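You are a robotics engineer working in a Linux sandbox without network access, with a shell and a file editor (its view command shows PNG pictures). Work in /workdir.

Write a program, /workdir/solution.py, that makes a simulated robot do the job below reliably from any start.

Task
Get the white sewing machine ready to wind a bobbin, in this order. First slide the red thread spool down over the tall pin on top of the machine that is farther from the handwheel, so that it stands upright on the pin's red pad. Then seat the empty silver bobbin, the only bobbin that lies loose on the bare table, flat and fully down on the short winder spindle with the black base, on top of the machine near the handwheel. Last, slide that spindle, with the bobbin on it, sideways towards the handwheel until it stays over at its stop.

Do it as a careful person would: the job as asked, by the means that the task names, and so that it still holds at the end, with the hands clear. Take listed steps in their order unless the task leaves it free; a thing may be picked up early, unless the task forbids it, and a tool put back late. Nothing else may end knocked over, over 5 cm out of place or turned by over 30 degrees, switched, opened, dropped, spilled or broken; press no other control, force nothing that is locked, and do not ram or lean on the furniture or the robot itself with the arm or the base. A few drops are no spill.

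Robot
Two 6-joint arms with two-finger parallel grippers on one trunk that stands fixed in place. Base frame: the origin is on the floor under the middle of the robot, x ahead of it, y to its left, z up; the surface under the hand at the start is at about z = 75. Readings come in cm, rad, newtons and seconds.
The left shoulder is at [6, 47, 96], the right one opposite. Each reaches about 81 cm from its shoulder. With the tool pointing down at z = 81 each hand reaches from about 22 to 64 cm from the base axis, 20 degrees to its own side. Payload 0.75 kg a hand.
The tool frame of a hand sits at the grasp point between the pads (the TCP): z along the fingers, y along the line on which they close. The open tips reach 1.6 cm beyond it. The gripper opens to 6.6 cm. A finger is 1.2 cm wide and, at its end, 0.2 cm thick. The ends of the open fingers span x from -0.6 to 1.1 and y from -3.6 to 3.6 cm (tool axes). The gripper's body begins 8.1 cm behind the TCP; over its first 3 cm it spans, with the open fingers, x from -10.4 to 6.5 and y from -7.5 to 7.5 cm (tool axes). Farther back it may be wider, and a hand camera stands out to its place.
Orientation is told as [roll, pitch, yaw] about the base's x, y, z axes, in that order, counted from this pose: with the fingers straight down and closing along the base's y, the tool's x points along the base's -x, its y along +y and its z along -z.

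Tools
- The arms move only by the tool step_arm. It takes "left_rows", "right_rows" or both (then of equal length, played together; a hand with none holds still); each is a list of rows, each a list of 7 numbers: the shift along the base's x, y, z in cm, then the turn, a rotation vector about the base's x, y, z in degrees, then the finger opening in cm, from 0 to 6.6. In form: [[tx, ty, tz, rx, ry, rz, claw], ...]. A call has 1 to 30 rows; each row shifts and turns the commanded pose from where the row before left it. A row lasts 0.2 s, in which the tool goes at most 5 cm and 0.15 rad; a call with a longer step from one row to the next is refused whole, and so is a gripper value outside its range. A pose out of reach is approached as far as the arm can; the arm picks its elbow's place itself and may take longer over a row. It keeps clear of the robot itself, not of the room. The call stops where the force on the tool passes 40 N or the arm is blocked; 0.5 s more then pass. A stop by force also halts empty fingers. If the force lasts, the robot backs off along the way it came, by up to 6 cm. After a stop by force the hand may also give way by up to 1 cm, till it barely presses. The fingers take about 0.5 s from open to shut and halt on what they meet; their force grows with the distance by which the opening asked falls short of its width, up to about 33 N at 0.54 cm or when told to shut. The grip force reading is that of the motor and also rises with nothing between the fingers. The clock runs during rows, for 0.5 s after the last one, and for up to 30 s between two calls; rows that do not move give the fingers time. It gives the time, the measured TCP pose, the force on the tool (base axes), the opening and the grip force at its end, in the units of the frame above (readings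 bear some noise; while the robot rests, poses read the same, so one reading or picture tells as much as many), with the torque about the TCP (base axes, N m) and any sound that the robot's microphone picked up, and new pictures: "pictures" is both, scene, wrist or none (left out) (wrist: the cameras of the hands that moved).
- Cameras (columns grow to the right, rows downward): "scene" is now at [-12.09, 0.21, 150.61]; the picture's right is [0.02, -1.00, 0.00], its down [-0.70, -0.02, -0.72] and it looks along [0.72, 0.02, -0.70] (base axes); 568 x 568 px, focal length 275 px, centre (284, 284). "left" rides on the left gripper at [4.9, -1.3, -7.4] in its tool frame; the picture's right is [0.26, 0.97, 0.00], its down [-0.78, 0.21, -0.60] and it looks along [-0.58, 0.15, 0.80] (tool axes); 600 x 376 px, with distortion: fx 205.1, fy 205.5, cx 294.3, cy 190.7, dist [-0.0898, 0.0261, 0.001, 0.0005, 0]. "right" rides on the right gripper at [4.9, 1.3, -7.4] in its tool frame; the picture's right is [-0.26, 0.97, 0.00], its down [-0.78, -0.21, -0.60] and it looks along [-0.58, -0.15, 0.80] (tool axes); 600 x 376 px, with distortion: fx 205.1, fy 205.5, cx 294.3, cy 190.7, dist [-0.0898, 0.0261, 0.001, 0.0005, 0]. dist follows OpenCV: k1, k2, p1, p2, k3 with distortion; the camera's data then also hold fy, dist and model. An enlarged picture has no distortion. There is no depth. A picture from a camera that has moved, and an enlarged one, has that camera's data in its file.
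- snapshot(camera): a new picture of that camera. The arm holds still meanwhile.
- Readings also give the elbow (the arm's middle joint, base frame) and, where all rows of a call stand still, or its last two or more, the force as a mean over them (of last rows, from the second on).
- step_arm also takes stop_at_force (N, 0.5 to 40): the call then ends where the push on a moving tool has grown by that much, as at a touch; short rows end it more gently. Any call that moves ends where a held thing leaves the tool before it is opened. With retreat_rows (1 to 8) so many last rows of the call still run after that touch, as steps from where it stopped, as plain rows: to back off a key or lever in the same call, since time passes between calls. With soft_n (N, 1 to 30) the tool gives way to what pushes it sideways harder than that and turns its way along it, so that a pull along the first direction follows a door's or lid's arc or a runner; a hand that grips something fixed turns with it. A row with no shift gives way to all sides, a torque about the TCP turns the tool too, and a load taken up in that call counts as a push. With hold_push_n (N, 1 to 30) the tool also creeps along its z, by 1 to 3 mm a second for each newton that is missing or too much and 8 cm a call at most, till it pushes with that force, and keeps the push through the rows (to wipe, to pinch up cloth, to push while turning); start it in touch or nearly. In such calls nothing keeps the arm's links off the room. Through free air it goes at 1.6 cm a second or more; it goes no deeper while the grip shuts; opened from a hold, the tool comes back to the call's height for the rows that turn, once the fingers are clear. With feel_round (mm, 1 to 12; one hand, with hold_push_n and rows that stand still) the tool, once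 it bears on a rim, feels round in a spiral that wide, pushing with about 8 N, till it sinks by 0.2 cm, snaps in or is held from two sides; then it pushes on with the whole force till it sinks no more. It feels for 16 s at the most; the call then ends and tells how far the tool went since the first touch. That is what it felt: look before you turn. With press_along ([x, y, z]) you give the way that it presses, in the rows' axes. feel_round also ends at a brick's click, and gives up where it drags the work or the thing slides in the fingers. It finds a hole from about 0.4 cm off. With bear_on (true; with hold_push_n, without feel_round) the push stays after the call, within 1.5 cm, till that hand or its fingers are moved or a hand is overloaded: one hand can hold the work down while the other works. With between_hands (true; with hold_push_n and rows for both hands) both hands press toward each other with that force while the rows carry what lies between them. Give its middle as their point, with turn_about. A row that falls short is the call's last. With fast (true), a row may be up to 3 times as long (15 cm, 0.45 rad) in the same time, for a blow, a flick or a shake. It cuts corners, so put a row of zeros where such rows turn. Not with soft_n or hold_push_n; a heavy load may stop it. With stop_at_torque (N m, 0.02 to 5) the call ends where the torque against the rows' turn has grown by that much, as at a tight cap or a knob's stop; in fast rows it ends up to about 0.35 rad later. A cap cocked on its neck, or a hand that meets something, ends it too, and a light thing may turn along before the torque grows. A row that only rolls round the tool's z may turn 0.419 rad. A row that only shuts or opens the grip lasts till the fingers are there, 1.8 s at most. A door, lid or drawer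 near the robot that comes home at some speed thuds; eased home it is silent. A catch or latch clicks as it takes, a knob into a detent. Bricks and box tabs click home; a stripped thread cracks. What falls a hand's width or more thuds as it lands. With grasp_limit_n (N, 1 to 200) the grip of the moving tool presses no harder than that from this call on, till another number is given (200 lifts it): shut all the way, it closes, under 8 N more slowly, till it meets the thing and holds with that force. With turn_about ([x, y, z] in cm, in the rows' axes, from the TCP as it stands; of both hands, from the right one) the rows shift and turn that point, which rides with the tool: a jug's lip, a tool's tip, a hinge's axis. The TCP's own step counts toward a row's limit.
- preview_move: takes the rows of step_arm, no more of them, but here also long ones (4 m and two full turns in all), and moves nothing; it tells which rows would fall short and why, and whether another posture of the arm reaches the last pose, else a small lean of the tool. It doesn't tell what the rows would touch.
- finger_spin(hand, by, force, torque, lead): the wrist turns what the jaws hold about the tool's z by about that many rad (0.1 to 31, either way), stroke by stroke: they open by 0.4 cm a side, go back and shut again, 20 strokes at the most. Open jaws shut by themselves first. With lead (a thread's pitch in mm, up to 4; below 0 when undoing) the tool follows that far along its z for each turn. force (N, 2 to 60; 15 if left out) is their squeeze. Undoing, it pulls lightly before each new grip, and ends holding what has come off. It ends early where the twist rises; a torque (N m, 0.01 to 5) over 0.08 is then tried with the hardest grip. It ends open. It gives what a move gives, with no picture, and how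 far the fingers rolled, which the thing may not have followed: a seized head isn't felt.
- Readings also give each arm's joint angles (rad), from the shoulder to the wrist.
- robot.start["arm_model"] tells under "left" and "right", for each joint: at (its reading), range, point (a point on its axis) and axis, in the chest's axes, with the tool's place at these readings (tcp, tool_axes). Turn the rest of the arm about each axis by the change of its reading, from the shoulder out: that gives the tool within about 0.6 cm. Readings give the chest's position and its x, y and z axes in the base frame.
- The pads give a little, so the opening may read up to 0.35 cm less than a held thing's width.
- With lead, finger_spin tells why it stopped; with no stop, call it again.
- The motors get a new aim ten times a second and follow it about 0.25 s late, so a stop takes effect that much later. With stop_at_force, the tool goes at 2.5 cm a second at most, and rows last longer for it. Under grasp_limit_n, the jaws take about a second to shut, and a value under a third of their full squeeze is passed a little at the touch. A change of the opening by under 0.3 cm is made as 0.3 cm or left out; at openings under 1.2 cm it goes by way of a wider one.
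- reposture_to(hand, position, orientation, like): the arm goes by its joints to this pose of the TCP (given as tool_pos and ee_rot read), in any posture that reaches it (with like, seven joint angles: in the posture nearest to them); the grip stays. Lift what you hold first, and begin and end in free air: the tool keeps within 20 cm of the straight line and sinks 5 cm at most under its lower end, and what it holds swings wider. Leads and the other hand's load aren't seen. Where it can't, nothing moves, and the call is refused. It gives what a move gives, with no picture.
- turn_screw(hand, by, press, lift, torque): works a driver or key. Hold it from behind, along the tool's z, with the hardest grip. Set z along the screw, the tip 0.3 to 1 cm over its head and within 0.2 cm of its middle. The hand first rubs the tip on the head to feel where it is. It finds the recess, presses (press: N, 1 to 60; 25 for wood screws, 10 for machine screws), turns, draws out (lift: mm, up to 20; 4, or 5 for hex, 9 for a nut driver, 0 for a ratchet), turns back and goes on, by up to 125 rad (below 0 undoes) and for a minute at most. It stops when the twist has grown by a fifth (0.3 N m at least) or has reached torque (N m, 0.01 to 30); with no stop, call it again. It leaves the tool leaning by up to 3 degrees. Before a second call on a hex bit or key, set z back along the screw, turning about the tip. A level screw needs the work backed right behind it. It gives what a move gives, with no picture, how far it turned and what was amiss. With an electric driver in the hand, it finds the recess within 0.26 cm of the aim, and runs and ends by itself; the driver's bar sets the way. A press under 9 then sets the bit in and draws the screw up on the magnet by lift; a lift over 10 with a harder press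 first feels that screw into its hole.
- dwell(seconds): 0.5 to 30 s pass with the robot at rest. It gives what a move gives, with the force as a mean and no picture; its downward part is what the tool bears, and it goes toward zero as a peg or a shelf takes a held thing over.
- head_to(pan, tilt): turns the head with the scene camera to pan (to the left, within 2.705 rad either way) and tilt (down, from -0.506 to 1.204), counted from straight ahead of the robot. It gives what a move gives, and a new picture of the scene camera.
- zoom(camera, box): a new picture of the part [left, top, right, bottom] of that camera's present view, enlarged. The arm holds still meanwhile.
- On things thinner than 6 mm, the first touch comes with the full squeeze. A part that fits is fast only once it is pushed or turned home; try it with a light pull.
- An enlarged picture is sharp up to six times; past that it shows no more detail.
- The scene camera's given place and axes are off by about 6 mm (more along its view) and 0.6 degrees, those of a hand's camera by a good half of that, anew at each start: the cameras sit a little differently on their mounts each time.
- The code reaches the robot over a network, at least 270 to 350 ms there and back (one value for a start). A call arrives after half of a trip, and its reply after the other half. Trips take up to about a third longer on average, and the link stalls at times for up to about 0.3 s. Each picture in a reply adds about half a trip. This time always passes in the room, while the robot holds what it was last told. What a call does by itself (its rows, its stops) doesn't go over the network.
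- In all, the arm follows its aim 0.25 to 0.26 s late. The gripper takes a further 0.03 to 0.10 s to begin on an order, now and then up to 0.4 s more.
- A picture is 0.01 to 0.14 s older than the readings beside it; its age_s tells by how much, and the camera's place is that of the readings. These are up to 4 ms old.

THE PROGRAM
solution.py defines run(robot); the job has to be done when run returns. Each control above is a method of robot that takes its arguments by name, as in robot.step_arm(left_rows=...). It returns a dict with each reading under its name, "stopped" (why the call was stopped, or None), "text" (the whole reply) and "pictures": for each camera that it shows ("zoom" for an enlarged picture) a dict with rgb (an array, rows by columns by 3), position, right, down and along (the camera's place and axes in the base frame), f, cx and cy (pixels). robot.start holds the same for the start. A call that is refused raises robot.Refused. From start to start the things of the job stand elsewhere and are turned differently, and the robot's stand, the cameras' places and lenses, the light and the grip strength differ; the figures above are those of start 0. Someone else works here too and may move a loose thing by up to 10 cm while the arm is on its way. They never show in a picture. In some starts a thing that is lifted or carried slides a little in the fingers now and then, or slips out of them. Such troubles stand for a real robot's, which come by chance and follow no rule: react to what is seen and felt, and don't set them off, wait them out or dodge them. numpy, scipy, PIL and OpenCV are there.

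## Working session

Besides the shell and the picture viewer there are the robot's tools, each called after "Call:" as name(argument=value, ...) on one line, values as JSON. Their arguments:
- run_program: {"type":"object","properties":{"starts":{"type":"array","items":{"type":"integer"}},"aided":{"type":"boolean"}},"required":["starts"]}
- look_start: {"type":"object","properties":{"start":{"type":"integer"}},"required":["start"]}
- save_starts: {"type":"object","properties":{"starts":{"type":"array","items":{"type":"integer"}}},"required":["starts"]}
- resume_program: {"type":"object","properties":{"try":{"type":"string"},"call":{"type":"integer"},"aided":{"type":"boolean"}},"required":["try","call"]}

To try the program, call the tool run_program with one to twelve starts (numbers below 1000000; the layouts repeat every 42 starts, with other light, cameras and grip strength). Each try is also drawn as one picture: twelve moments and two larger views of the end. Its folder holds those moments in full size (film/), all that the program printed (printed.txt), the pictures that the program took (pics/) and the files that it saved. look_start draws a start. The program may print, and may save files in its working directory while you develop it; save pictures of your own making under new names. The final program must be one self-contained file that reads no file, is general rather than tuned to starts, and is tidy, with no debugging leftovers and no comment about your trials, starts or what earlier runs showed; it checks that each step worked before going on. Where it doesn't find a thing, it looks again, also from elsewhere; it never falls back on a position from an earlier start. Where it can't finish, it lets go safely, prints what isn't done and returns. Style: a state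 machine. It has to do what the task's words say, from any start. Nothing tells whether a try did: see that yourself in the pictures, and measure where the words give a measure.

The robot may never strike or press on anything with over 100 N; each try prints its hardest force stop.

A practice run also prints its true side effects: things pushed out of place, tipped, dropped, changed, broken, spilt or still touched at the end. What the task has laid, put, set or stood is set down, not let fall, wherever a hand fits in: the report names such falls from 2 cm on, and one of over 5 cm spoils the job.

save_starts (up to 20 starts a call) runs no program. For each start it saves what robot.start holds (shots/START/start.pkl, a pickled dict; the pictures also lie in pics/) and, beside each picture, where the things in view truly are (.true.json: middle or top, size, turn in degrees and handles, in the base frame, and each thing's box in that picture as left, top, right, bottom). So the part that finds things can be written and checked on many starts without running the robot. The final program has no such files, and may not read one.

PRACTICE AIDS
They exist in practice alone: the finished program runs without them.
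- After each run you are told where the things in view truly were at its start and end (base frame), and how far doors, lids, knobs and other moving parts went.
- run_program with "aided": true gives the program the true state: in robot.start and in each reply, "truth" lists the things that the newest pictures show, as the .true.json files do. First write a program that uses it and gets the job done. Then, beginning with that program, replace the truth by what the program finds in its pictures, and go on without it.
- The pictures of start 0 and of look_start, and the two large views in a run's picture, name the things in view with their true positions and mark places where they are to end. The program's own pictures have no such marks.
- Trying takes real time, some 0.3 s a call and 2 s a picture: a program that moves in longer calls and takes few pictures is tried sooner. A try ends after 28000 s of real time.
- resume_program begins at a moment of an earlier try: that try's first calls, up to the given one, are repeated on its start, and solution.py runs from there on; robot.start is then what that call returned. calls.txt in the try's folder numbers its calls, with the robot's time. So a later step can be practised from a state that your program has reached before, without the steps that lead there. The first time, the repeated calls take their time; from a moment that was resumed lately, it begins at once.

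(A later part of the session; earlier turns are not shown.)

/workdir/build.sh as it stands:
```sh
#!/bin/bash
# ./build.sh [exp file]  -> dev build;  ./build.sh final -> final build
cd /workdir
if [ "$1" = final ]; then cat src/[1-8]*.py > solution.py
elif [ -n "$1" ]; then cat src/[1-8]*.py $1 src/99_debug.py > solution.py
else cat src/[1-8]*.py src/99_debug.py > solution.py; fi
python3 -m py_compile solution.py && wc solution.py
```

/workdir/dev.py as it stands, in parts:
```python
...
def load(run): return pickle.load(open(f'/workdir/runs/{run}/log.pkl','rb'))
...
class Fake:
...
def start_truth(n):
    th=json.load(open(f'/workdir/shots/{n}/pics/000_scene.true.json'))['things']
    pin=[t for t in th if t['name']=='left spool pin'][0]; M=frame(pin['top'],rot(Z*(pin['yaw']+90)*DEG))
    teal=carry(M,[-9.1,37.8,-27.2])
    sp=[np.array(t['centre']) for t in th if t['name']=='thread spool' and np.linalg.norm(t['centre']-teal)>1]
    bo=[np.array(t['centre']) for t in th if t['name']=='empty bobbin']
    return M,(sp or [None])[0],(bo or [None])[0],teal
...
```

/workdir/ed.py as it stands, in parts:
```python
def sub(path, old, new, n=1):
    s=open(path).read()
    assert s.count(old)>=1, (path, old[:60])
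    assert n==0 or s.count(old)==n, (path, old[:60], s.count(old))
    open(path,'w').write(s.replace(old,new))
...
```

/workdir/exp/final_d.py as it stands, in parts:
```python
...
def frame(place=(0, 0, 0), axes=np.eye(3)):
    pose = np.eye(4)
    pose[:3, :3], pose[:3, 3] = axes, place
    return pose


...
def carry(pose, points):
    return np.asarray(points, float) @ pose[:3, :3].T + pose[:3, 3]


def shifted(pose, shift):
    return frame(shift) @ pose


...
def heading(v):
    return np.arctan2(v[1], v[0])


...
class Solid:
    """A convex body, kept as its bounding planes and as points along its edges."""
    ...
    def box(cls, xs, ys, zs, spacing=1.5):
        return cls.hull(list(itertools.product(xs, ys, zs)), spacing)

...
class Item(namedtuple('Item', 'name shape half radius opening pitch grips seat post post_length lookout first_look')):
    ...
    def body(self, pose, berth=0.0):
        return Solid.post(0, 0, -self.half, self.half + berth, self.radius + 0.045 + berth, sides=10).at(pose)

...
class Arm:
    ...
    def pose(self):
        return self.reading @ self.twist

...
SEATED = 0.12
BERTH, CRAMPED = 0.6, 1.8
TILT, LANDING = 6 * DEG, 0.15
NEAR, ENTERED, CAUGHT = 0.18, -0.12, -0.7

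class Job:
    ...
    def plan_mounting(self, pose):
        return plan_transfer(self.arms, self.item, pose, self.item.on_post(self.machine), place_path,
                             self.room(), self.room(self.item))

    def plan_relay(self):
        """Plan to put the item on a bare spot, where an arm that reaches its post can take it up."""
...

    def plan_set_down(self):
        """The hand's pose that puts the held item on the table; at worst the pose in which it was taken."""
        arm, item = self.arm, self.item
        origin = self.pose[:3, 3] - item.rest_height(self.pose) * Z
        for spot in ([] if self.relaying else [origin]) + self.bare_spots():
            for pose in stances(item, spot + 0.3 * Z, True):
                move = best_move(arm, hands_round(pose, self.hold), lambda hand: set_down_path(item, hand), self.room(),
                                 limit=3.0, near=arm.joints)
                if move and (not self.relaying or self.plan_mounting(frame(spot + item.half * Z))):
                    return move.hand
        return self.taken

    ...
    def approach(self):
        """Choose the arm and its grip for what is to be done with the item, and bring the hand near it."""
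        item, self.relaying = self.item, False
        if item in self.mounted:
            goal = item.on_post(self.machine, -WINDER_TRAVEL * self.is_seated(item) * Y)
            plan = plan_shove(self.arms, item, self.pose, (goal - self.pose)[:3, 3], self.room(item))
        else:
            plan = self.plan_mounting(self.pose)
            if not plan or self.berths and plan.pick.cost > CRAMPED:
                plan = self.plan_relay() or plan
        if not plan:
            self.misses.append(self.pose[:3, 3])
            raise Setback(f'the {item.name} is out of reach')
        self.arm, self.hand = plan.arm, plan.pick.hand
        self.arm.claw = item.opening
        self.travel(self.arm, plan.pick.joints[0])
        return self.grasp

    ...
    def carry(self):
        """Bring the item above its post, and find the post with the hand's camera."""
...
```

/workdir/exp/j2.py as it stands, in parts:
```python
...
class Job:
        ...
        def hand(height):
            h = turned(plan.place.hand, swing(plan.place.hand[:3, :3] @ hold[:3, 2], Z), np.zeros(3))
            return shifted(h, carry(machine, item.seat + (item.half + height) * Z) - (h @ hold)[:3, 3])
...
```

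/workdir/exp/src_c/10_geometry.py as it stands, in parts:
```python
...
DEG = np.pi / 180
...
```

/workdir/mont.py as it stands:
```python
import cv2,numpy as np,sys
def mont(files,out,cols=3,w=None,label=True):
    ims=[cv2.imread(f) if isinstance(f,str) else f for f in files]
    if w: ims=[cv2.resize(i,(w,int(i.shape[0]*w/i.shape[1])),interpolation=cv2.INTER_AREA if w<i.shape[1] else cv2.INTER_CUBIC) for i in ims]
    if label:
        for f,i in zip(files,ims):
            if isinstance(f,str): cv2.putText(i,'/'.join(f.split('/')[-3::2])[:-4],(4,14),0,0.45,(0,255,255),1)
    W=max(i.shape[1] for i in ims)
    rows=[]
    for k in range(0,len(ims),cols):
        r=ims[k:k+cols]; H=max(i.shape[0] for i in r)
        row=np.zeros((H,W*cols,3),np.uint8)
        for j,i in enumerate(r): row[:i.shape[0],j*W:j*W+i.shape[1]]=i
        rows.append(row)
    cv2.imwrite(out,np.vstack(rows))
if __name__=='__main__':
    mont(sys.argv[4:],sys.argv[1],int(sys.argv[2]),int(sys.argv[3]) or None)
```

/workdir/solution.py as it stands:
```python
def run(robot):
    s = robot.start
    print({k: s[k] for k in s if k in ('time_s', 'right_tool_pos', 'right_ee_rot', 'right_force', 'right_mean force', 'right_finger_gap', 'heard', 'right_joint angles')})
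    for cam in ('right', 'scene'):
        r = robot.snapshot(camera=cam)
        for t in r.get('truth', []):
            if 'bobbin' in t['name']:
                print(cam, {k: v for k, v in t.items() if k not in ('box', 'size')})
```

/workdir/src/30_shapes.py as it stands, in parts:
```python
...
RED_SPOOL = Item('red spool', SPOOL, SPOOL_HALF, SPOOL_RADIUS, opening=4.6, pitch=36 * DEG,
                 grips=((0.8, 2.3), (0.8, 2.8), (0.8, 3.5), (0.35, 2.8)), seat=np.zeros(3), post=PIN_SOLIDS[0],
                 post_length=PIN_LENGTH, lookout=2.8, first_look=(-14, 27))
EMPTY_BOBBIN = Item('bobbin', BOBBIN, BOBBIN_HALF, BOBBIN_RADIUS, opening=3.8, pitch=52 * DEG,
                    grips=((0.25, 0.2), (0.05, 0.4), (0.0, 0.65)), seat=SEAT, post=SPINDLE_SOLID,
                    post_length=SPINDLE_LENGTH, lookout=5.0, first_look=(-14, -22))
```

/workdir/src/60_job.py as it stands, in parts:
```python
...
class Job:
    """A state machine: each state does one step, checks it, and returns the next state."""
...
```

View /workdir/view/a.png

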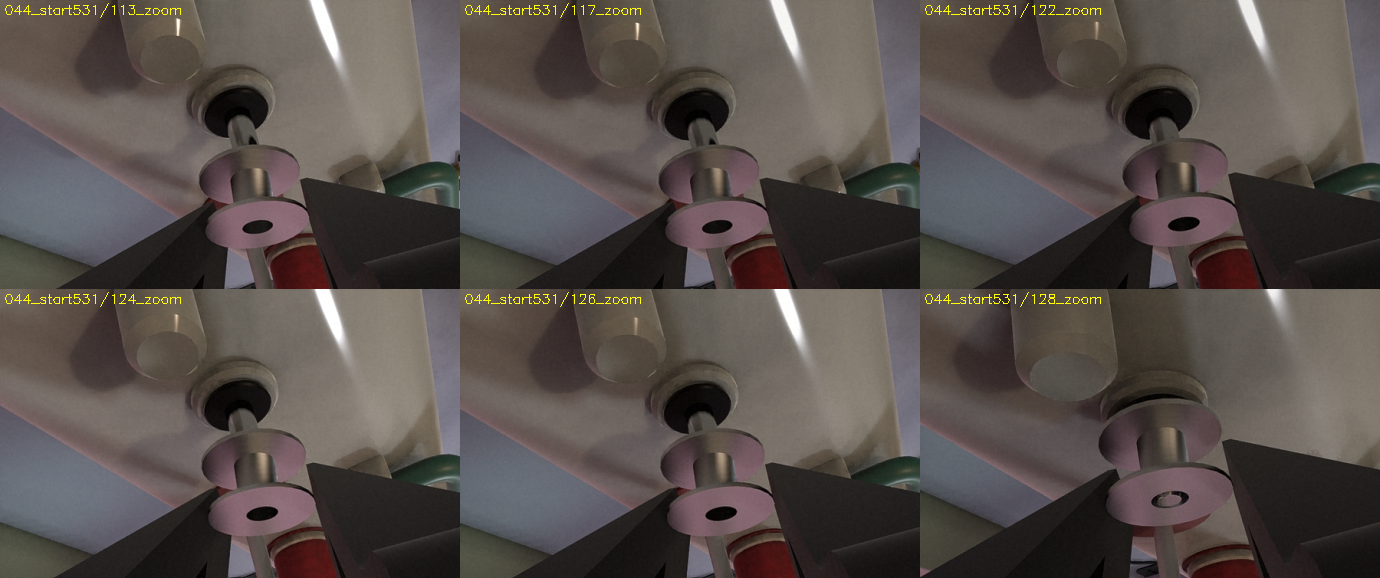

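Call:
resume_program(try="044_start531", call=107, aided=true)

```text
start 531: the program ran to its end; ended at 201 s after 2 calls; force stops 0; side effects: empty bobbin is still touched; picture: runs/045_start531/film.png
truly, at the start (base frame, cm): thread spool middle [36.5, 21.1, 77.4], turned 92.0 degrees; left spool pin top [50.1, -6.8, 104.6], turned -90.0 degrees; empty bobbin middle [32.9, -25.5, 75.6], turned 168.0 degrees; winder bobbin seat top [48.3, -15.4, 104.9], turned -90.0 degrees; handwheel middle [48.3, -22.1, 99.0], turned to -0.0 degrees (shut 0.0, open 360.0); length dial middle [42.9, -14.3, 99.3], turned to 110.0 degrees (shut 0.0, open 220.0); stubby screwdriver middle [33.0, 55.0, 76.6], turned -90.0 degrees; lint brush middle [25.0, 55.1, 75.3], turned -90.0 degrees; tailors chalk middle [33.3, -60.0, 75.3], turned -90.0 degrees; thread spool middle [41.0, 31.0, 77.4], turned -90.0 degrees; pattern dial middle [41.7, -14.3, 90.0], turned to 0.0 degrees (shut 0.0, open 280.0); button middle [49.0, -50.5, 75.2], turned -30.0 degrees
truly, at the end (base frame, cm): thread spool middle [50.1, -6.8, 107.0], turned 2.0 degrees; left spool pin top [50.1, -6.8, 104.6], turned -90.0 degrees; empty bobbin middle [48.3, -15.4, 105.6], turned 126.0 degrees; winder bobbin seat top [48.3, -15.4, 104.9], turned -90.0 degrees; bobbin winder middle [48.3, -15.4, 104.6], slid to 0.03 (shut 0.0, open 0.8); winder spindle middle [48.3, -15.4, 105.3], turned to 3.5 degrees (shut 0.0, open 360.0); length dial middle [42.9, -14.3, 99.3], turned to 110.0 degrees (shut 0.0, open 220.0); handwheel middle [48.3, -22.0, 99.0], turned to -0.3 degrees (shut 0.0, open 360.0); carrying handle middle [44.6, -2.5, 105.0], turned to -0.0 degrees (shut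 0.0, open 90.0); pattern dial middle [41.6, -14.3, 90.0], turned to 0.0 degrees (shut 0.0, open 280.0); sewing machine middle [47.0, -2.0, 92.4], turned -90.0 degrees; reverse lever middle [41.9, -14.3, 85.2], slid to -0.0 (shut 0.0, open 1.1); presser bar middle [49.2, 10.0, 87.0], slid to 0.64 (shut -0.2, open 1.1); hemmer foot middle [46.5, 8.9, 83.3], turned -98.0 degrees; feed dogs middle [48.3, 10.0, 82.9], slid to -0.0 (shut -0.4, open 0.4); extension table middle [47.0, 9.5, 79.9], turned -90.0 degrees
truly, parts that move: handwheel turns from 0 (shut) to 360 (open) degrees: -0 at the start, -0.3 to -0 on the way, -0.3 at the end; length dial turns from 0 (shut) to 220 (open) degrees: 110 at the start, 110 to 110 on the way, 110 at the end; pattern dial turns from 0 (shut) to 280 (open) degrees: 0 at the start, 0 to 0 on the way, 0 at the end; feed dogs slides from -4 (shut) to 4 (open) mm: -0 at the start, -0 to -0 on the way, -0 at the end; presser bar slides from -2 (shut) to 11 (open) mm: 6.4 at the start, 6.4 to 6.4 on the way, 6.4 at the end; carrying handle turns from 0 (shut) to 90 (open) degrees: -0 at the start, -0 to -0 on the way, -0 at the end; reverse lever slides from 0 (shut) to 11 (open) mm: -0 at the start, -0 to -0 on the way, -0 at the end; power switch turns from -12 (shut) to 12 (open) degrees: -12 at the start, -12 to -12 on the way, -12 at the end
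{'time_s': 199.5, 'right_tool_pos': [48.26, -15.36, 107.08], 'right_ee_rot': [-0.012, -0.672, 1.402], 'right_force': [18.3, 9.7, 6.3], 'right_mean force': [18.93, 9.28, 6.54], 'right_finger_gap': 1.9, 'right_joint angles': [0.452, 0.295, 0.0, 1.285, 0.567, 1.183, -1.061]}
right {'name': 'empty bobbin', 'centre': [48.3, -15.4, 105.7], 'yaw': 126.0, 'tilt': 0, 'foot_top_z': [105.1, 106.2]}
right {'name': 'winder bobbin seat', 'top': [48.3, -15.4, 104.9], 'yaw': -90.0}
right {'name': 'bobbin winder', 'centre': [48.3, -15.4, 104.6], 'moves': 'slides', 'axis': [0.0, -1.0, 0.0], 'now': 0.02, 'shut_open': [0.0, 0.8]}
scene {'name': 'empty bobbin', 'centre': [48.3, -15.4, 105.7], 'yaw': 126.0, 'tilt': 0, 'foot_top_z': [105.1, 106.2]}
scene {'name': 'winder bobbin seat', 'top': [48.3, -15.4, 104.9], 'yaw': -90.0}
scene {'name': 'bobbin winder', 'centre': [48.3, -15.4, 104.6], 'moves': 'slides', 'axis': [0.0, -1.0, 0.0], 'now': 0.02, 'shut_open': [0.0, 0.8]}
```

Call:
resume_program(try="044_start531", call=108, aided=true)

```text
start 531: the program ran to its end; ended at 203 s after 2 calls; force stops 0; side effects: empty bobbin is still touched; picture: runs/046_start531/film.png
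truly, at the start (base frame, cm): thread spool middle [36.5, 21.1, 77.4], turned 92.0 degrees; left spool pin top [50.1, -6.8, 104.6], turned -90.0 degrees; empty bobbin middle [32.9, -25.5, 75.6], turned 168.0 degrees; winder bobbin seat top [48.3, -15.4, 104.9], turned -90.0 degrees; handwheel middle [48.3, -22.1, 99.0], turned to -0.0 degrees (shut 0.0, open 360.0); length dial middle [42.9, -14.3, 99.3], turned to 110.0 degrees (shut 0.0, open 220.0); stubby screwdriver middle [33.0, 55.0, 76.6], turned -90.0 degrees; lint brush middle [25.0, 55.1, 75.3], turned -90.0 degrees; tailors chalk middle [33.3, -60.0, 75.3], turned -90.0 degrees; thread spool middle [41.0, 31.0, 77.4], turned -90.0 degrees; pattern dial middle [41.7, -14.3, 90.0], turned to 0.0 degrees (shut 0.0, open 280.0); button middle [49.0, -50.5, 75.2], turned -30.0 degrees
truly, at the end (base frame, cm): thread spool middle [50.1, -6.8, 107.0], turned 2.0 degrees; left spool pin top [50.1, -6.8, 104.6], turned -90.0 degrees; empty bobbin middle [48.3, -15.4, 105.5], turned 126.0 degrees; winder bobbin seat top [48.3, -15.4, 104.9], turned -90.0 degrees; bobbin winder middle [48.3, -15.4, 104.6], slid to 0.01 (shut 0.0, open 0.8); winder spindle middle [48.3, -15.4, 105.3], turned to 2.8 degrees (shut 0.0, open 360.0); length dial middle [42.9, -14.3, 99.3], turned to 110.0 degrees (shut 0.0, open 220.0); handwheel middle [48.3, -22.0, 99.0], turned to -0.4 degrees (shut 0.0, open 360.0); carrying handle middle [44.6, -2.5, 105.0], turned to -0.0 degrees (shut 0.0, open 90.0); pattern dial middle [41.6, -14.3, 90.0], turned to 0.0 degrees (shut 0.0, open 280.0); sewing machine middle [47.0, -2.0, 92.4], turned -90.0 degrees; reverse lever middle [41.9, -14.3, 85.2], slid to -0.0 (shut 0.0, open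 1.1); take-up lever middle [44.6, 8.9, 98.6], slid to -0.01 (shut -5.0, open 3.0); tension dial middle [45.3, 11.4, 99.0], turned to 60.0 degrees (shut 0.0, open 160.0); needle bar middle [47.9, 9.8, 89.3], slid to 0.62 (shut -1.7, open 1.7); presser bar middle [49.2, 10.0, 87.0], slid to 0.64 (shut -0.2, open 1.1)
truly, parts that move: handwheel turns from 0 (shut) to 360 (open) degrees: -0 at the start, -0.4 to -0 on the way, -0.4 at the end; length dial turns from 0 (shut) to 220 (open) degrees: 110 at the start, 110 to 110 on the way, 110 at the end; pattern dial turns from 0 (shut) to 280 (open) degrees: 0 at the start, 0 to 0 on the way, 0 at the end; bobbin winder slides from 0 (shut) to 8 (open) mm: 0.2 at the start, 0.1 to 0.2 on the way, 0.1 at the end; winder spindle turns from 0 (shut) to 360 (open) degrees: 3.5 at the start, 2.8 to 3.5 on the way, 2.8 at the end; carrying handle turns from 0 (shut) to 90 (open) degrees: -0 at the start, -0 to -0 on the way, -0 at the end; reverse lever slides from 0 (shut) to 11 (open) mm: -0 at the start, -0 to -0 on the way, -0 at the end; take-up lever slides from -50 (shut) to 30 (open) mm: -0.1 at the start, -0.1 to -0.1 on the way, -0.1 at the end
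{'time_s': 201.5, 'right_tool_pos': [48.28, -15.36, 106.87], 'right_ee_rot': [-0.007, -0.675, 1.395], 'right_force': [16.8, 8.2, 12.9], 'right_mean force': [18.25, 8.53, 13.35], 'right_finger_gap': 1.9, 'right_joint angles': [0.452, 0.295, 0.0, 1.293, 0.572, 1.175, -1.063]}
right {'name': 'empty bobbin', 'centre': [48.3, -15.4, 105.5], 'yaw': 126.0, 'tilt': 0, 'foot_top_z': [104.9, 106.0]}
right {'name': 'winder bobbin seat', 'top': [48.3, -15.4, 104.9], 'yaw': -90.0}
right {'name': 'bobbin winder', 'centre': [48.3, -15.4, 104.6], 'moves': 'slides', 'axis': [0.0, -1.0, 0.0], 'now': 0.01, 'shut_open': [0.0, 0.8]}
scene {'name': 'empty bobbin', 'centre': [48.3, -15.4, 105.5], 'yaw': 126.0, 'tilt': 0, 'foot_top_z': [104.9, 106.0]}
scene {'name': 'winder bobbin seat', 'top': [48.3, -15.4, 104.9], 'yaw': -90.0}
scene {'name': 'bobbin winder', 'centre': [48.3, -15.4, 104.6], 'moves': 'slides', 'axis': [0.0, -1.0, 0.0], 'now': 0.01, 'shut_open': [0.0, 0.8]}
```

Call:
resume_program(try="044_start531", call=110, aided=true)

```text
start 531: the program ran to its end; ended at 207 s after 2 calls; force stops 0; side effects: empty bobbin is still touched; picture: runs/047_start531/film.png
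truly, at the start (base frame, cm): thread spool middle [36.5, 21.1, 77.4], turned 92.0 degrees; left spool pin top [50.1, -6.8, 104.6], turned -90.0 degrees; empty bobbin middle [32.9, -25.5, 75.6], turned 168.0 degrees; winder bobbin seat top [48.3, -15.4, 104.9], turned -90.0 degrees; handwheel middle [48.3, -22.1, 99.0], turned to -0.0 degrees (shut 0.0, open 360.0); length dial middle [42.9, -14.3, 99.3], turned to 110.0 degrees (shut 0.0, open 220.0); stubby screwdriver middle [33.0, 55.0, 76.6], turned -90.0 degrees; lint brush middle [25.0, 55.1, 75.3], turned -90.0 degrees; tailors chalk middle [33.3, -60.0, 75.3], turned -90.0 degrees; thread spool middle [41.0, 31.0, 77.4], turned -90.0 degrees; pattern dial middle [41.7, -14.3, 90.0], turned to 0.0 degrees (shut 0.0, open 280.0); button middle [49.0, -50.5, 75.2], turned -30.0 degrees
truly, at the end (base frame, cm): thread spool middle [50.1, -6.8, 107.0], turned 2.0 degrees; left spool pin top [50.1, -6.8, 104.6], turned -90.0 degrees; empty bobbin middle [48.3, -15.4, 105.5], turned 126.0 degrees; winder bobbin seat top [48.3, -15.4, 104.9], turned -90.0 degrees; bobbin winder middle [48.3, -15.4, 104.6], slid to 0.0 (shut 0.0, open 0.8); winder spindle middle [48.3, -15.4, 105.3], turned to 2.7 degrees (shut 0.0, open 360.0); length dial middle [42.9, -14.3, 99.3], turned to 110.0 degrees (shut 0.0, open 220.0); handwheel middle [48.3, -22.0, 99.0], turned to -0.4 degrees (shut 0.0, open 360.0); carrying handle middle [44.6, -2.5, 105.0], turned to -0.0 degrees (shut 0.0, open 90.0); pattern dial middle [41.6, -14.3, 90.0], turned to 0.0 degrees (shut 0.0, open 280.0); sewing machine middle [47.0, -2.0, 92.4], turned -90.0 degrees; reverse lever middle [41.9, -14.3, 85.2], slid to -0.0 (shut 0.0, open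 1.1); take-up lever middle [44.6, 8.9, 98.6], slid to -0.01 (shut -5.0, open 3.0); tension dial middle [45.3, 11.4, 99.0], turned to 60.0 degrees (shut 0.0, open 160.0); needle bar middle [47.9, 9.8, 89.3], slid to 0.62 (shut -1.7, open 1.7); presser bar middle [49.2, 10.0, 87.0], slid to 0.64 (shut -0.2, open 1.1)
truly, parts that move: handwheel turns from 0 (shut) to 360 (open) degrees: -0 at the start, -0.4 to -0 on the way, -0.4 at the end; length dial turns from 0 (shut) to 220 (open) degrees: 110 at the start, 110 to 110 on the way, 110 at the end; pattern dial turns from 0 (shut) to 280 (open) degrees: 0 at the start, 0 to 0 on the way, 0 at the end; bobbin winder slides from 0 (shut) to 8 (open) mm: 0.2 at the start, 0 to 0.2 on the way, 0 at the end; winder spindle turns from 0 (shut) to 360 (open) degrees: 3.5 at the start, 2.7 to 3.5 on the way, 2.7 at the end; carrying handle turns from 0 (shut) to 90 (open) degrees: -0 at the start, -0 to -0 on the way, -0 at the end; reverse lever slides from 0 (shut) to 11 (open) mm: -0 at the start, -0 to -0 on the way, -0 at the end; take-up lever slides from -50 (shut) to 30 (open) mm: -0.1 at the start, -0.1 to -0.1 on the way, -0.1 at the end
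{'time_s': 205.8, 'right_tool_pos': [48.29, -15.35, 106.86], 'right_ee_rot': [-0.009, -0.679, 1.396], 'right_force': [7.1, 1.4, 16.0], 'right_mean force': [7.51, 0.93, 15.98], 'right_finger_gap': 1.9, 'right_joint angles': [0.45, 0.293, 0.0, 1.297, 0.578, 1.171, -1.068]}
right {'name': 'empty bobbin', 'centre': [48.3, -15.4, 105.5], 'yaw': 126.0, 'tilt': 0, 'foot_top_z': [104.9, 106.0]}
right {'name': 'winder bobbin seat', 'top': [48.3, -15.4, 104.9], 'yaw': -90.0}
right {'name': 'bobbin winder', 'centre': [48.3, -15.4, 104.6], 'moves': 'slides', 'axis': [0.0, -1.0, 0.0], 'now': 0.0, 'shut_open': [0.0, 0.8]}
scene {'name': 'empty bobbin', 'centre': [48.3, -15.4, 105.5], 'yaw': 126.0, 'tilt': 0, 'foot_top_z': [104.9, 106.0]}
scene {'name': 'winder bobbin seat', 'top': [48.3, -15.4, 104.9], 'yaw': -90.0}
scene {'name': 'bobbin winder', 'centre': [48.3, -15.4, 104.6], 'moves': 'slides', 'axis': [0.0, -1.0, 0.0], 'now': 0.0, 'shut_open': [0.0, 0.8]}
```

Call:
resume_program(try="044_start531", call=112, aided=true)

```text
start 531: the program ran to its end; ended at 211 s after 2 calls; force stops 0; side effects: none; picture: runs/048_start531/film.png
truly, at the start (base frame, cm): thread spool middle [36.5, 21.1, 77.4], turned 92.0 degrees; left spool pin top [50.1, -6.8, 104.6], turned -90.0 degrees; empty bobbin middle [32.9, -25.5, 75.6], turned 168.0 degrees; winder bobbin seat top [48.3, -15.4, 104.9], turned -90.0 degrees; handwheel middle [48.3, -22.1, 99.0], turned to -0.0 degrees (shut 0.0, open 360.0); length dial middle [42.9, -14.3, 99.3], turned to 110.0 degrees (shut 0.0, open 220.0); stubby screwdriver middle [33.0, 55.0, 76.6], turned -90.0 degrees; lint brush middle [25.0, 55.1, 75.3], turned -90.0 degrees; tailors chalk middle [33.3, -60.0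, 75.3], turned -90.0 degrees; thread spool middle [41.0, 31.0, 77.4], turned -90.0 degrees; pattern dial middle [41.7, -14.3, 90.0], turned to 0.0 degrees (shut 0.0, open 280.0); button middle [49.0, -50.5, 75.2], turned -30.0 degrees
truly, at the end (base frame, cm): thread spool middle [50.1, -6.8, 107.0], turned 2.0 degrees; left spool pin top [50.1, -6.8, 104.6], turned -90.0 degrees; empty bobbin middle [48.3, -16.2, 105.5], turned 126.0 degrees; winder bobbin seat top [48.3, -16.2, 104.9], turned -90.0 degrees; bobbin winder middle [48.3, -16.2, 104.6], slid to 0.8 (shut 0.0, open 0.8); winder spindle middle [48.3, -16.2, 105.3], turned to 10.2 degrees (shut 0.0, open 360.0); length dial middle [42.9, -14.3, 99.3], turned to 110.0 degrees (shut 0.0, open 220.0); handwheel middle [48.3, -22.0, 99.0], turned to -0.4 degrees (shut 0.0, open 360.0); carrying handle middle [44.6, -2.5, 105.0], turned to -0.0 degrees (shut 0.0, open 90.0); pattern dial middle [41.6, -14.3, 90.0], turned to 0.0 degrees (shut 0.0, open 280.0); sewing machine middle [47.0, -2.0, 92.4], turned -90.0 degrees; reverse lever middle [41.9, -14.3, 85.2], slid to -0.0 (shut 0.0, open 1.1); take-up lever middle [44.6, 8.9, 98.6], slid to -0.01 (shut -5.0, open 3.0); tension dial middle [45.3, 11.4, 99.0], turned to 60.0 degrees (shut 0.0, open 160.0); needle bar middle [47.9, 9.8, 89.3], slid to 0.62 (shut -1.7, open 1.7); presser bar middle [49.2, 10.0, 87.0], slid to 0.64 (shut -0.2, open 1.1)
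truly, parts that move: handwheel turns from 0 (shut) to 360 (open) degrees: -0 at the start, -0.4 to -0 on the way, -0.4 at the end; length dial turns from 0 (shut) to 220 (open) degrees: 110 at the start, 110 to 110 on the way, 110 at the end; pattern dial turns from 0 (shut) to 280 (open) degrees: 0 at the start, 0 to 0 on the way, 0 at the end; bobbin winder slides from 0 (shut) to 8 (open) mm: 0.2 at the start, 0 to 8 on the way, 8 at the end; winder spindle turns from 0 (shut) to 360 (open) degrees: 3.5 at the start, 2.8 to 10.2 on the way, 10.2 at the end; carrying handle turns from 0 (shut) to 90 (open) degrees: -0 at the start, -0 to -0 on the way, -0 at the end; reverse lever slides from 0 (shut) to 11 (open) mm: -0 at the start, -0 to -0 on the way, -0 at the end; take-up lever slides from -50 (shut) to 30 (open) mm: -0.1 at the start, -0.1 to -0.1 on the way, -0.1 at the end
{'time_s': 210.2, 'right_tool_pos': [48.34, -16.05, 106.87], 'right_ee_rot': [-0.009, -0.654, 1.4], 'right_force': [3.6, 2.1, 3.1], 'right_mean force': [-0.04, -0.26, 0.28], 'right_finger_gap': 2.91, 'right_joint angles': [0.443, 0.293, 0.0, 1.286, 0.557, 1.197, -1.065], 'heard': 'click'}
right {'name': 'empty bobbin', 'centre': [48.3, -16.2, 105.5], 'yaw': 126.0, 'tilt': 0, 'foot_top_z': [104.9, 106.0]}
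right {'name': 'winder bobbin seat', 'top': [48.3, -16.2, 104.9], 'yaw': -90.0}
right {'name': 'bobbin winder', 'centre': [48.3, -16.2, 104.6], 'moves': 'slides', 'axis': [0.0, -1.0, 0.0], 'now': 0.8, 'shut_open': [0.0, 0.8]}
scene {'name': 'empty bobbin', 'centre': [48.3, -16.2, 105.5], 'yaw': 126.0, 'tilt': 0, 'foot_top_z': [104.9, 106.0]}
scene {'name': 'winder bobbin seat', 'top': [48.3, -16.2, 104.9], 'yaw': -90.0}
scene {'name': 'bobbin winder', 'centre': [48.3, -16.2, 104.6], 'moves': 'slides', 'axis': [0.0, -1.0, 0.0], 'now': 0.8, 'shut_open': [0.0, 0.8]}
```

```bash
cd /workdir && cp exp/final_d.py solution.py
cat > t46.py <<'E'
import glob,pickle,sys,numpy as np
np.set_printoptions(precision=2,suppress=True,linewidth=200)
rows=[]
for f in sorted(glob.glob('runs/0[2-9]*/log.pkl')):
    if int(f[5:8])<27: continue
    try: d=pickle.load(open(f,'rb'))
    except Exception as e: print(f,e); continue
    L,E=d['log'],d['events']
    state=lambda n:[e for e in E if e[0]<=n][-1]
    clicks=[(n,state(n)[2]) for n,l in enumerate(L) if 'click' in str(l[2].get('heard',''))]
    out=[c for c in clicks if c[1]!='slide']
    if out: print(f,'click outside slide',clicks)
    for i,e in enumerate(E):
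        if e[2]=='release' and E[i-1][2]=='lower':
            n=e[0]; side=[k for k in L[n][1]][0][:-5]
            prev=[l for l in L[:n] if l[0]=='step_arm'][-1]
            P=[np.array(l[2][side+'_tool_pos']) for l in (prev,L[n],L[n+1])]
            rows.append((f[5:-8],e[3],side,P[1]-P[0],P[2]-P[1],np.array(prev[2].get(side+'_mean force')),np.array(L[n][1][side+'_rows'])[:,:3].sum(0)))
for it in ('bobbin','red spool'):
    R=[r for r in rows if r[1]==it]
    a=np.array([r[3] for r in R]); b=np.array([r[4] for r in R])
    print(it,len(R),'relax mean/sd/max',a.mean(0),a.std(0),abs(a).max(0),'open',b.mean(0),b.std(0),abs(b).max(0))
for r in sorted([r for r in rows if r[1]=='bobbin'],key=lambda r:(r[3]+r[4])[1])[:10]: print(*r)
E
python3 t46.py; for d in runs/03[2569]_* runs/04[034]_*; do echo $(wc -l < $d/calls.txt) $d; done | sort -n | head -6
```

```text
runs/030_start31/log.pkl click outside slide [(116, 'release'), (142, 'slide')]
runs/033_start288/log.pkl click outside slide [(119, 'release'), (148, 'slide')]
bobbin 80 relax mean/sd/max [-0.01 -0.01  0.02] [0.02 0.03 0.03] [0.06 0.2  0.15] open [-0.05 -0.03 -0.07] [0.09 0.07 0.1 ] [0.4  0.35 0.42]
red spool 83 relax mean/sd/max [-0.03  0.02  0.01] [0.03 0.03 0.02] [0.13 0.12 0.08] open [-0.06  0.   -0.06] [0.1  0.1  0.09] [0.52 0.31 0.43]
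029_start0 bobbin right [ 0.    0.   -0.01] [-0.04 -0.35 -0.21] [ 8.89  4.4  14.91] [ 0.11 -0.09  1.92]
028_start107 bobbin right [ 0.   -0.02  0.01] [ 0.12 -0.23 -0.14] [14.05  5.69 18.9 ] [ 0.25 -0.23  2.22]
028_start101 bobbin right [-0.01 -0.04  0.04] [ 0.05 -0.15  0.01] [ 9.56  4.22 15.57] [ 0.14 -0.16  2.02]
028_start104 bobbin right [ 0.   -0.03 -0.01] [ 0.2  -0.15 -0.03] [13.06  7.74 15.75] [ 0.13 -0.24  2.21]
027_start21 bobbin right [-0.04 -0.01  0.  ] [-0.21 -0.16 -0.19] [ 3.87 -6.6  25.53] [ 0.07 -0.19  2.06]
027_start4 bobbin right [-0.01 -0.04  0.01] [-0.2  -0.13 -0.14] [21.06  9.81 15.05] [0.22 0.06 0.82]
038_start439 bobbin right [-0.01 -0.01  0.  ] [-0.13 -0.15 -0.14] [19.2  13.03 12.24] [0.15 0.06 0.57]
033_start277 bobbin right [0.   0.01 0.  ] [-0.12 -0.15 -0.11] [-0.53  1.    8.61] [-0.13  0.05  1.43]
028_start109 bobbin right [-0.01  0.    0.01] [ 0.05 -0.14 -0.07] [10.    5.27 13.98] [0.08 0.03 1.45]
031_start37 bobbin right [-0.02  0.01  0.01] [ 0.03 -0.15 -0.19] [19.72  6.04 12.52] [ 0.17 -0.01  0.9 ]
116 runs/044_start531
142 runs/032_start220
142 runs/039_start491
144 runs/035_start433
144 runs/043_start514
144 runs/044_start528
```

```bash
cd /workdir && cat dev.py; cat t22.py; sed -n 1,30p runs/044_start529/calls.txt | tr '\n' ';'; ls runs/044_start529/pics | grep png | head -20 | tr '\n' ' '; ls shots | wc -l
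```

```text
"""dev helpers: load production parts, draw overlays"""
import glob,pickle,sys
from mont import mont
for _f in sorted(glob.glob('/workdir/src/[0-8]*.py')): exec(compile(open(_f).read(),_f,'exec'),globals())
np.set_printoptions(precision=3,suppress=True,linewidth=160)
def overlay(view,items,scale=1,crop=None,gain=1.5,text=''):
    im=np.clip(view.rgb[:,:,::-1]*gain,0,255).astype(np.uint8)
    o=np.zeros(2)
    if crop is not None:
        c=np.array(crop).astype(int); im=im[max(c[1],0):c[3],max(c[0],0):c[2]]; o=np.maximum(c[:2],0)
    im=cv2.resize(im,None,fx=scale,fy=scale,interpolation=cv2.INTER_CUBIC)
    for shape,pose,col in items:
        line,px,n=view.trace(shape,pose)
        for p in px: cv2.circle(im,tuple((((p-o+.5)*scale-.5)*16).astype(int).tolist()),16,col,-1,cv2.LINE_AA,4)
    if text: cv2.putText(im,text,(4,14),0,0.45,(0,255,255),1)
    return im
def load(run): return pickle.load(open(f'/workdir/runs/{run}/log.pkl','rb'))
import json
class Fake:
    class Refused(Exception): pass
    def __init__(s,start): s.start=start
def start_truth(n):
    th=json.load(open(f'/workdir/shots/{n}/pics/000_scene.true.json'))['things']
    pin=[t for t in th if t['name']=='left spool pin'][0]; M=frame(pin['top'],rot(Z*(pin['yaw']+90)*DEG))
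    teal=carry(M,[-9.1,37.8,-27.2])
    sp=[np.array(t['centre']) for t in th if t['name']=='thread spool' and np.linalg.norm(t['centre']-teal)>1]
    bo=[np.array(t['centre']) for t in th if t['name']=='empty bobbin']
    return M,(sp or [None])[0],(bo or [None])[0],teal
def sheet(run,sel=None,cols=4,w=450,out='/workdir/view/a.png',least=0.0,every=False):
    V=load(run)['views']; ims=[]
    for i,v in enumerate(V):
        if sel is not None and i not in sel: continue
        im=np.clip(v['picture']['rgb'][:,:,::-1]*1.5,0,255).astype(np.uint8).copy()
        F=[f for f in v['fits'] if f['quality']>=least]
        if F and not every: F=[max(F,key=lambda f:f['quality'])]
        for f in F:
            for p in f['pixels']: cv2.circle(im,tuple((p*16).astype(int).tolist()),20,(0,255,0),-1,cv2.LINE_AA,4)
        cv2.putText(im,f"{i} c{v['call']} "+' '.join(f"{f['quality']:.2f}" for f in F[:5]),(4,20),0,0.7,(0,255,255),2)
        ims.append(im)
    mont(ims,out,cols,w)
def scatter(panels,out='/workdir/view/a.png',cols=3,w=460,h=360):
    """panels: list of (title, [(x,y),...])"""
    C=[(200,0,0),(0,150,0),(0,0,220),(0,140,220),(160,0,160),(120,120,0),(0,0,0)]; ims=[]
    for title,ser in panels:
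        im=np.full((h,w,3),255,np.uint8); xs=np.concatenate([s[0] for s in ser]); ys=np.concatenate([s[1] for s in ser])
        x0,x1,y0,y1=xs.min(),xs.max()+1e-9,ys.min(),ys.max()+1e-9
        P=lambda x,y:(int(30+(x-x0)/(x1-x0)*(w-50)),int(h-25-(y-y0)/(y1-y0)*(h-55)))
        cv2.line(im,P(x0,0),P(x1,0),(200,200,200)); cv2.line(im,P(0,y0),P(0,y1),(200,200,200))
        for k,(x,y) in enumerate(ser):
            for a,b in zip(x,y): cv2.circle(im,P(a,b),2,C[k%7],-1)
        cv2.putText(im,f'{title} x {x0:.2f}..{x1:.2f} y {y0:.2f}..{y1:.2f}',(5,16),0,0.5,(0,0,0),1); ims.append(im)
    mont(ims,out,cols,w)
from dev import *
import time
from multiprocessing import Pool
def one(a):
    n,name,y=a
    st=pickle.load(open(f'shots/{n}/start.pkl','rb')); job=Job(Fake(st))
    M,sp,bo,teal=start_truth(n); out=f'{n} {name} y{y:4d}'; job.machine=M; job.neighbours=[RED_SPOOL.body(frame(teal))]
    item=job.item=RED_SPOOL if name=='sp' else EMPTY_BOBBIN
    if name=='bo': job.mounted[RED_SPOOL]=np.zeros(3)
    job.bare_spots=lambda:carry(M,[[-18,0,-29.6],[-18,-10,-29.6],[-18,10,-29.6]])
    for x in (17,18.5,20,21.5,23,25):
        job.pose=frame([x,y,75+item.half]); job.relay=None; t=time.time()
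        P=job.plan_mounting(job.pose) or job.plan_relay()
        out+=f' | {x}: '+('NONE' if P is None else f'{"R" if job.relay is not None else ""}{P.arm.side[0]} c{P.cost:.1f} p{np.arcsin(-P.pick.hand[2,2])/DEG:.0f} a{heading(P.pick.hand[:3,1])/DEG-90:.0f}')+f' {time.time()-t:.0f}s'
    return out
with Pool(2) as p: print('\n'.join(p.map(one,[(1,'bo',-30),(1,'bo',-22),(1,'bo',-12),(2,'bo',-3),(1,'sp',14),(1,'sp',24),(1,'sp',34),(2,'sp',44)],1)))
1 2.9 s step_arm;2 3.2 s zoom;3 6.4 s step_arm;4 6.7 s zoom;5 7.2 s zoom;6 9.3 s zoom;7 10.7 s zoom;8 15.2 s step_arm;9 15.5 s zoom;10 19.9 s step_arm;11 20.9 s zoom;12 24.2 s zoom;13 54.6 s zoom;14 55.9 s zoom;15 56.4 s zoom;16 65.4 s step_arm;17 66.6 s step_arm;18 66.8 s zoom;19 68.5 s zoom;20 72.3 s step_arm;21 72.6 s zoom;22 76.0 s step_arm;23 76.3 s zoom;24 79.3 s step_arm;25 81.1 s step_arm;26 82.9 s step_arm;27 83.2 s zoom;28 85.8 s step_arm;29 86.1 s zoom;30 89.6 s step_arm;000_left.png 000_right.png 000_scene.png 002_zoom.png 005_zoom.png 006_zoom.png 007_zoom.png 008_zoom.png 011_zoom.png 013_zoom.png 015_zoom.png 016_zoom.png 018_zoom.png 019_zoom.png 023_zoom.png 024_zoom.png 027_zoom.png 029_zoom.png 034_zoom.png 037_zoom.png 46
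```

```bash
cd /workdir && r=runs/044_start529/pics; python3 mont.py view/a.png 4 350 $r/008_zoom.png $r/011_zoom.png $r/013_zoom.png $r/015_zoom.png $r/016_zoom.png $r/018_zoom.png $r/019_zoom.png $r/023_zoom.png; cat $r/018_zoom.json | head -c 600
```

```text
{"position": [-12.36, -1.02, 150.25], "right": [-0.1212, -0.9926, 0.0], "down": [-0.7211, 0.0881, -0.6872], "along": [0.6821, -0.0833, -0.7265], "f": 995.3, "cx": 581.8, "cy": -114.8, "age_s": 0.045}
```

View /workdir/view/a.png

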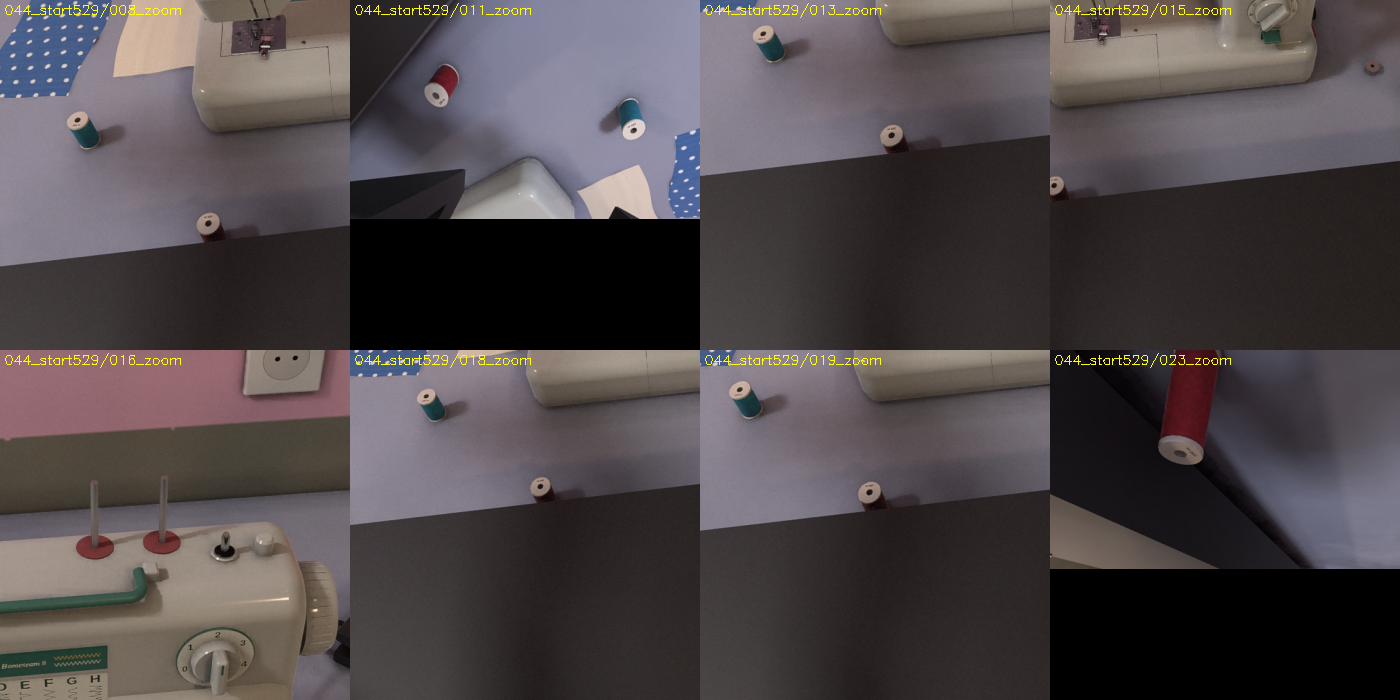

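```bash
cd /workdir && cat > t47.py <<'E'
from dev import *
import time
from multiprocessing import Pool
def one(a):
    n,y=a
    st=pickle.load(open(f'shots/{n}/start.pkl','rb')); job=Job(Fake(st))
    M,sp,bo,teal=start_truth(n); out=f'{n} y{y:4.0f}'; job.machine=M
    job.neighbours=[RED_SPOOL.body(frame(teal))]; job.berths=[RED_SPOOL.body(frame(teal),BERTH)]
    item=job.item=RED_SPOOL
    job.bare_spots=lambda:carry(M,[[-16,0,-29.6],[-16,-10,-29.6],[-16,10,-29.6]])
    for x in (18.5,19.3,20,20.7,21.4,22.5):
        job.pose=frame([x,y,75+item.half]); job.relaying=False; t=time.time()
        P=job.plan_mounting(job.pose) or job.plan_relay()
        out+=f' | {x}: '+('NONE' if P is None else f'{"R" if job.relaying else ""}{P.arm.side[0]} c{P.cost:.1f} p{np.arcsin(-P.pick.hand[2,2])/DEG:.0f} a{heading(P.pick.hand[:3,1])/DEG-90:.0f}')+f' {time.time()-t:.0f}s'
    return out
if __name__=='__main__':
    for n in range(42):
        try:
            M,sp,bo,teal=start_truth(n)
            if (sp is not None and sp[0]<25) or (bo is not None and bo[0]<29): print(n,sp,bo)
        except Exception as e: print(n,e)
    with Pool(2) as p: print('\n'.join(p.map(one,[(25,12),(25,15),(25,18),(25,21)],1)))
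E
timeout 560 python3 t47.py
```

```text
0 [31.1 18.2 77.4] [ 27.2 -23.7  75.6]
1 [34.6 30.3 77.4] [ 25.7 -22.4  75.6]
10 [23.5 20.1 77.4] [ 33.7 -22.2  75.6]
12 [30.4 28.5 77.4] [ 28.3 -29.1  75.6]
21 [ 48.4 -14.8  77.4] [ 22.3 -68.7  75.6]
25 [21.4 15.1 77.4] [ 36.3 -30.2  75.6]
28 [ 57.3 -13.2  77.4] [ 26.9 -40.7  75.6]
36 [20.7 31.5 77.4] [ 33.4 -13.2  75.6]
25 y  12 | 18.5: NONE 19s | 19.3: NONE 18s | 20: Rl c3.8 p60 a-180 7s | 20.7: l c4.2 p32 a-140 2s | 21.4: l c3.6 p32 a-130 2s | 22.5: l c4.5 p32 a-120 2s
25 y  15 | 18.5: NONE 19s | 19.3: NONE 18s | 20: Rl c3.8 p60 a-180 7s | 20.7: l c3.8 p32 a-150 2s | 21.4: l c2.5 p24 a-130 2s | 22.5: l c3.0 p28 a-120 2s
25 y  18 | 18.5: NONE 18s | 19.3: NONE 17s | 20: l c3.9 p32 a-160 2s | 20.7: l c2.9 p32 a-160 2s | 21.4: l c2.2 p24 a-140 2s | 22.5: l c2.0 p32 a-130 1s
25 y  21 | 18.5: NONE 17s | 19.3: l c3.8 p32 a-180 2s | 20: l c2.8 p32 a-170 2s | 20.7: l c2.3 p32 a-170 2s | 21.4: l c2.0 p32 a-150 1s | 22.5: l c2.0 p32 a-140 1s
```

```bash
cd /workdir && rm -rf exp/src_d && cp -r src exp/src_d && cat ed.py && grep -n "18.3" src/*.py && cat > t48.py <<'E'
from dev import *
import time
from multiprocessing import Pool
def one(a):
    n,name,y=a
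    st=pickle.load(open(f'shots/{n}/start.pkl','rb')); job=Job(Fake(st))
    M,sp,bo,teal=start_truth(n); out=f'{n} {name} y{y:4.0f}'; job.machine=M
    item=job.item=RED_SPOOL if name=='sp' else EMPTY_BOBBIN
    if name=='bo': job.mounted[RED_SPOOL]=np.zeros(3)
    job.bare_spots=lambda:carry(M,[[-16,0,-29.6],[-16,-10,-29.6],[-16,10,-29.6]])
    for x in (18.5,19.5,20.5,21.5):
        job.pose=frame([x,y,75+item.half]); job.relaying=False; t=time.time()
        P=job.plan_mounting(job.pose) or job.plan_relay()
        out+=f' | {x}: '+('NONE' if P is None else f'{"R" if job.relaying else ""}{P.arm.side[0]} c{P.cost:.1f} p{np.arcsin(-P.pick.hand[2,2])/DEG:.0f}')+f' {time.time()-t:.0f}s'
    return out
with Pool(2) as p: print('\n'.join(p.map(one,[(36,'sp',31.5),(36,'sp',26),(1,'bo',-30),(1,'bo',-22),(0,'bo',-24),(1,'bo',-14)],1)))
E
timeout 560 python3 t48.py
```

```text
def sub(path, old, new, n=1):
    s=open(path).read()
    assert s.count(old)>=1, (path, old[:60])
    assert n==0 or s.count(old)==n, (path, old[:60], s.count(old))
    open(path,'w').write(s.replace(old,new))
def between(path, a, b, new):
    s=open(path).read(); i=s.index(a); j=s.index(b,i)
    open(path,'w').write(s[:i]+new+s[j:])
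G='src/10_geometry.py'; R='src/40_robot.py'; P='src/50_planning.py'; J='src/60_job.py'; V='src/20_vision.py'; S='src/30_shapes.py'; F='src/55_search.py'
src/40_robot.py:34:TRUNK = [Solid.box((-40, 18.3), (-62, 62), (79.5, 83.5), 3.0),
36 sp y  32 | 18.5: NONE 14s | 19.5: l c7.1 p60 2s | 20.5: l c2.4 p46 1s | 21.5: l c1.4 p41 1s
36 sp y  26 | 18.5: NONE 14s | 19.5: l c7.1 p60 2s | 20.5: l c4.3 p60 2s | 21.5: l c2.2 p52 2s
1 bo y -30 | 18.5: NONE 12s | 19.5: r c2.8 p46 1s | 20.5: r c1.3 p52 1s | 21.5: r c1.0 p52 1s
1 bo y -22 | 18.5: NONE 12s | 19.5: r c3.2 p36 2s | 20.5: r c1.1 p52 1s | 21.5: r c0.8 p52 1s
0 bo y -24 | 18.5: NONE 12s | 19.5: r c2.5 p46 1s | 20.5: r c1.1 p52 1s | 21.5: r c0.8 p52 0s
1 bo y -14 | 18.5: NONE 12s | 19.5: NONE 12s | 20.5: r c3.8 p41 2s | 21.5: r c1.7 p46 1s
```

```bash
cd /workdir && python3 - <<'E'
from ed import *
sub(R,"TRUNK = [Solid.box((-40, 18.3), (-62, 62), (79.5, 83.5), 3.0),","PLATFORM_EDGE = 18.3\nTRUNK = [Solid.box((-40, PLATFORM_EDGE), (-62, 62), (79.5, 83.5), 3.0),")
sub(J,"BERTH, CRAMPED = 0.6, 1.8\n","BERTH, CRAMPED = 0.6, 1.8\nNEAREST = PLATFORM_EDGE + 2.5\n")
sub(J,"""    def plan_set_down(self):""",'''    def plan_pick(self):
        """Plan to take the loose item, for its post or else for a bare spot; None if no hand gets to it."""
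        plan = self.plan_mounting(self.pose)
        if not plan or self.berths and plan.pick.cost > CRAMPED:
            plan = self.plan_relay() or plan
        short = NEAREST - self.pose[0, 3]
        if not plan and 0.1 < short < 3:
            # Places seen from afar are rough, so by the platform's edge it may only seem out of reach.
            self.pose = shifted(self.pose, short * X)
            return self.plan_pick()
        return plan

    def plan_set_down(self):''')
sub(J,"""            plan = self.plan_mounting(self.pose)
            if not plan or self.berths and plan.pick.cost > CRAMPED:
                plan = self.plan_relay() or plan
        if not plan:""","""            plan = self.plan_pick()
        if not plan:""")
E
cat > exp/bias.py <<'E'

_nn = Job.note_neighbours
def _biased(s):
    _nn(s)
    if s.pose[0, 3] < 24:
        print('   seen at', s.pose[:3, 3], '-> x 18.8')
        s.pose = shifted(s.pose, (18.8 - s.pose[0, 3]) * X)
Job.note_neighbours = _biased
E
./build.sh exp/bias.py && diff exp/src_d/60_job.py src/60_job.py
```

```text
 1638  9965 80152 solution.py
7a8
> NEAREST = PLATFORM_EDGE + 2.5
98a100,111
>     def plan_pick(self):
>         """Plan to take the loose item, for its post or else for a bare spot; None if no hand gets to it."""
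>         plan = self.plan_mounting(self.pose)
>         if not plan or self.berths and plan.pick.cost > CRAMPED:
>             plan = self.plan_relay() or plan
>         short = NEAREST - self.pose[0, 3]
>         if not plan and 0.1 < short < 3:
>             # Places seen from afar are rough, so by the platform's edge it may only seem out of reach.
>             self.pose = shifted(self.pose, short * X)
>             return self.plan_pick()
>         return plan
> 
299,301c312
<             plan = self.plan_mounting(self.pose)
<             if not plan or self.berths and plan.pick.cost > CRAMPED:
<                 plan = self.plan_relay() or plan
---
>             plan = self.plan_pick()
```

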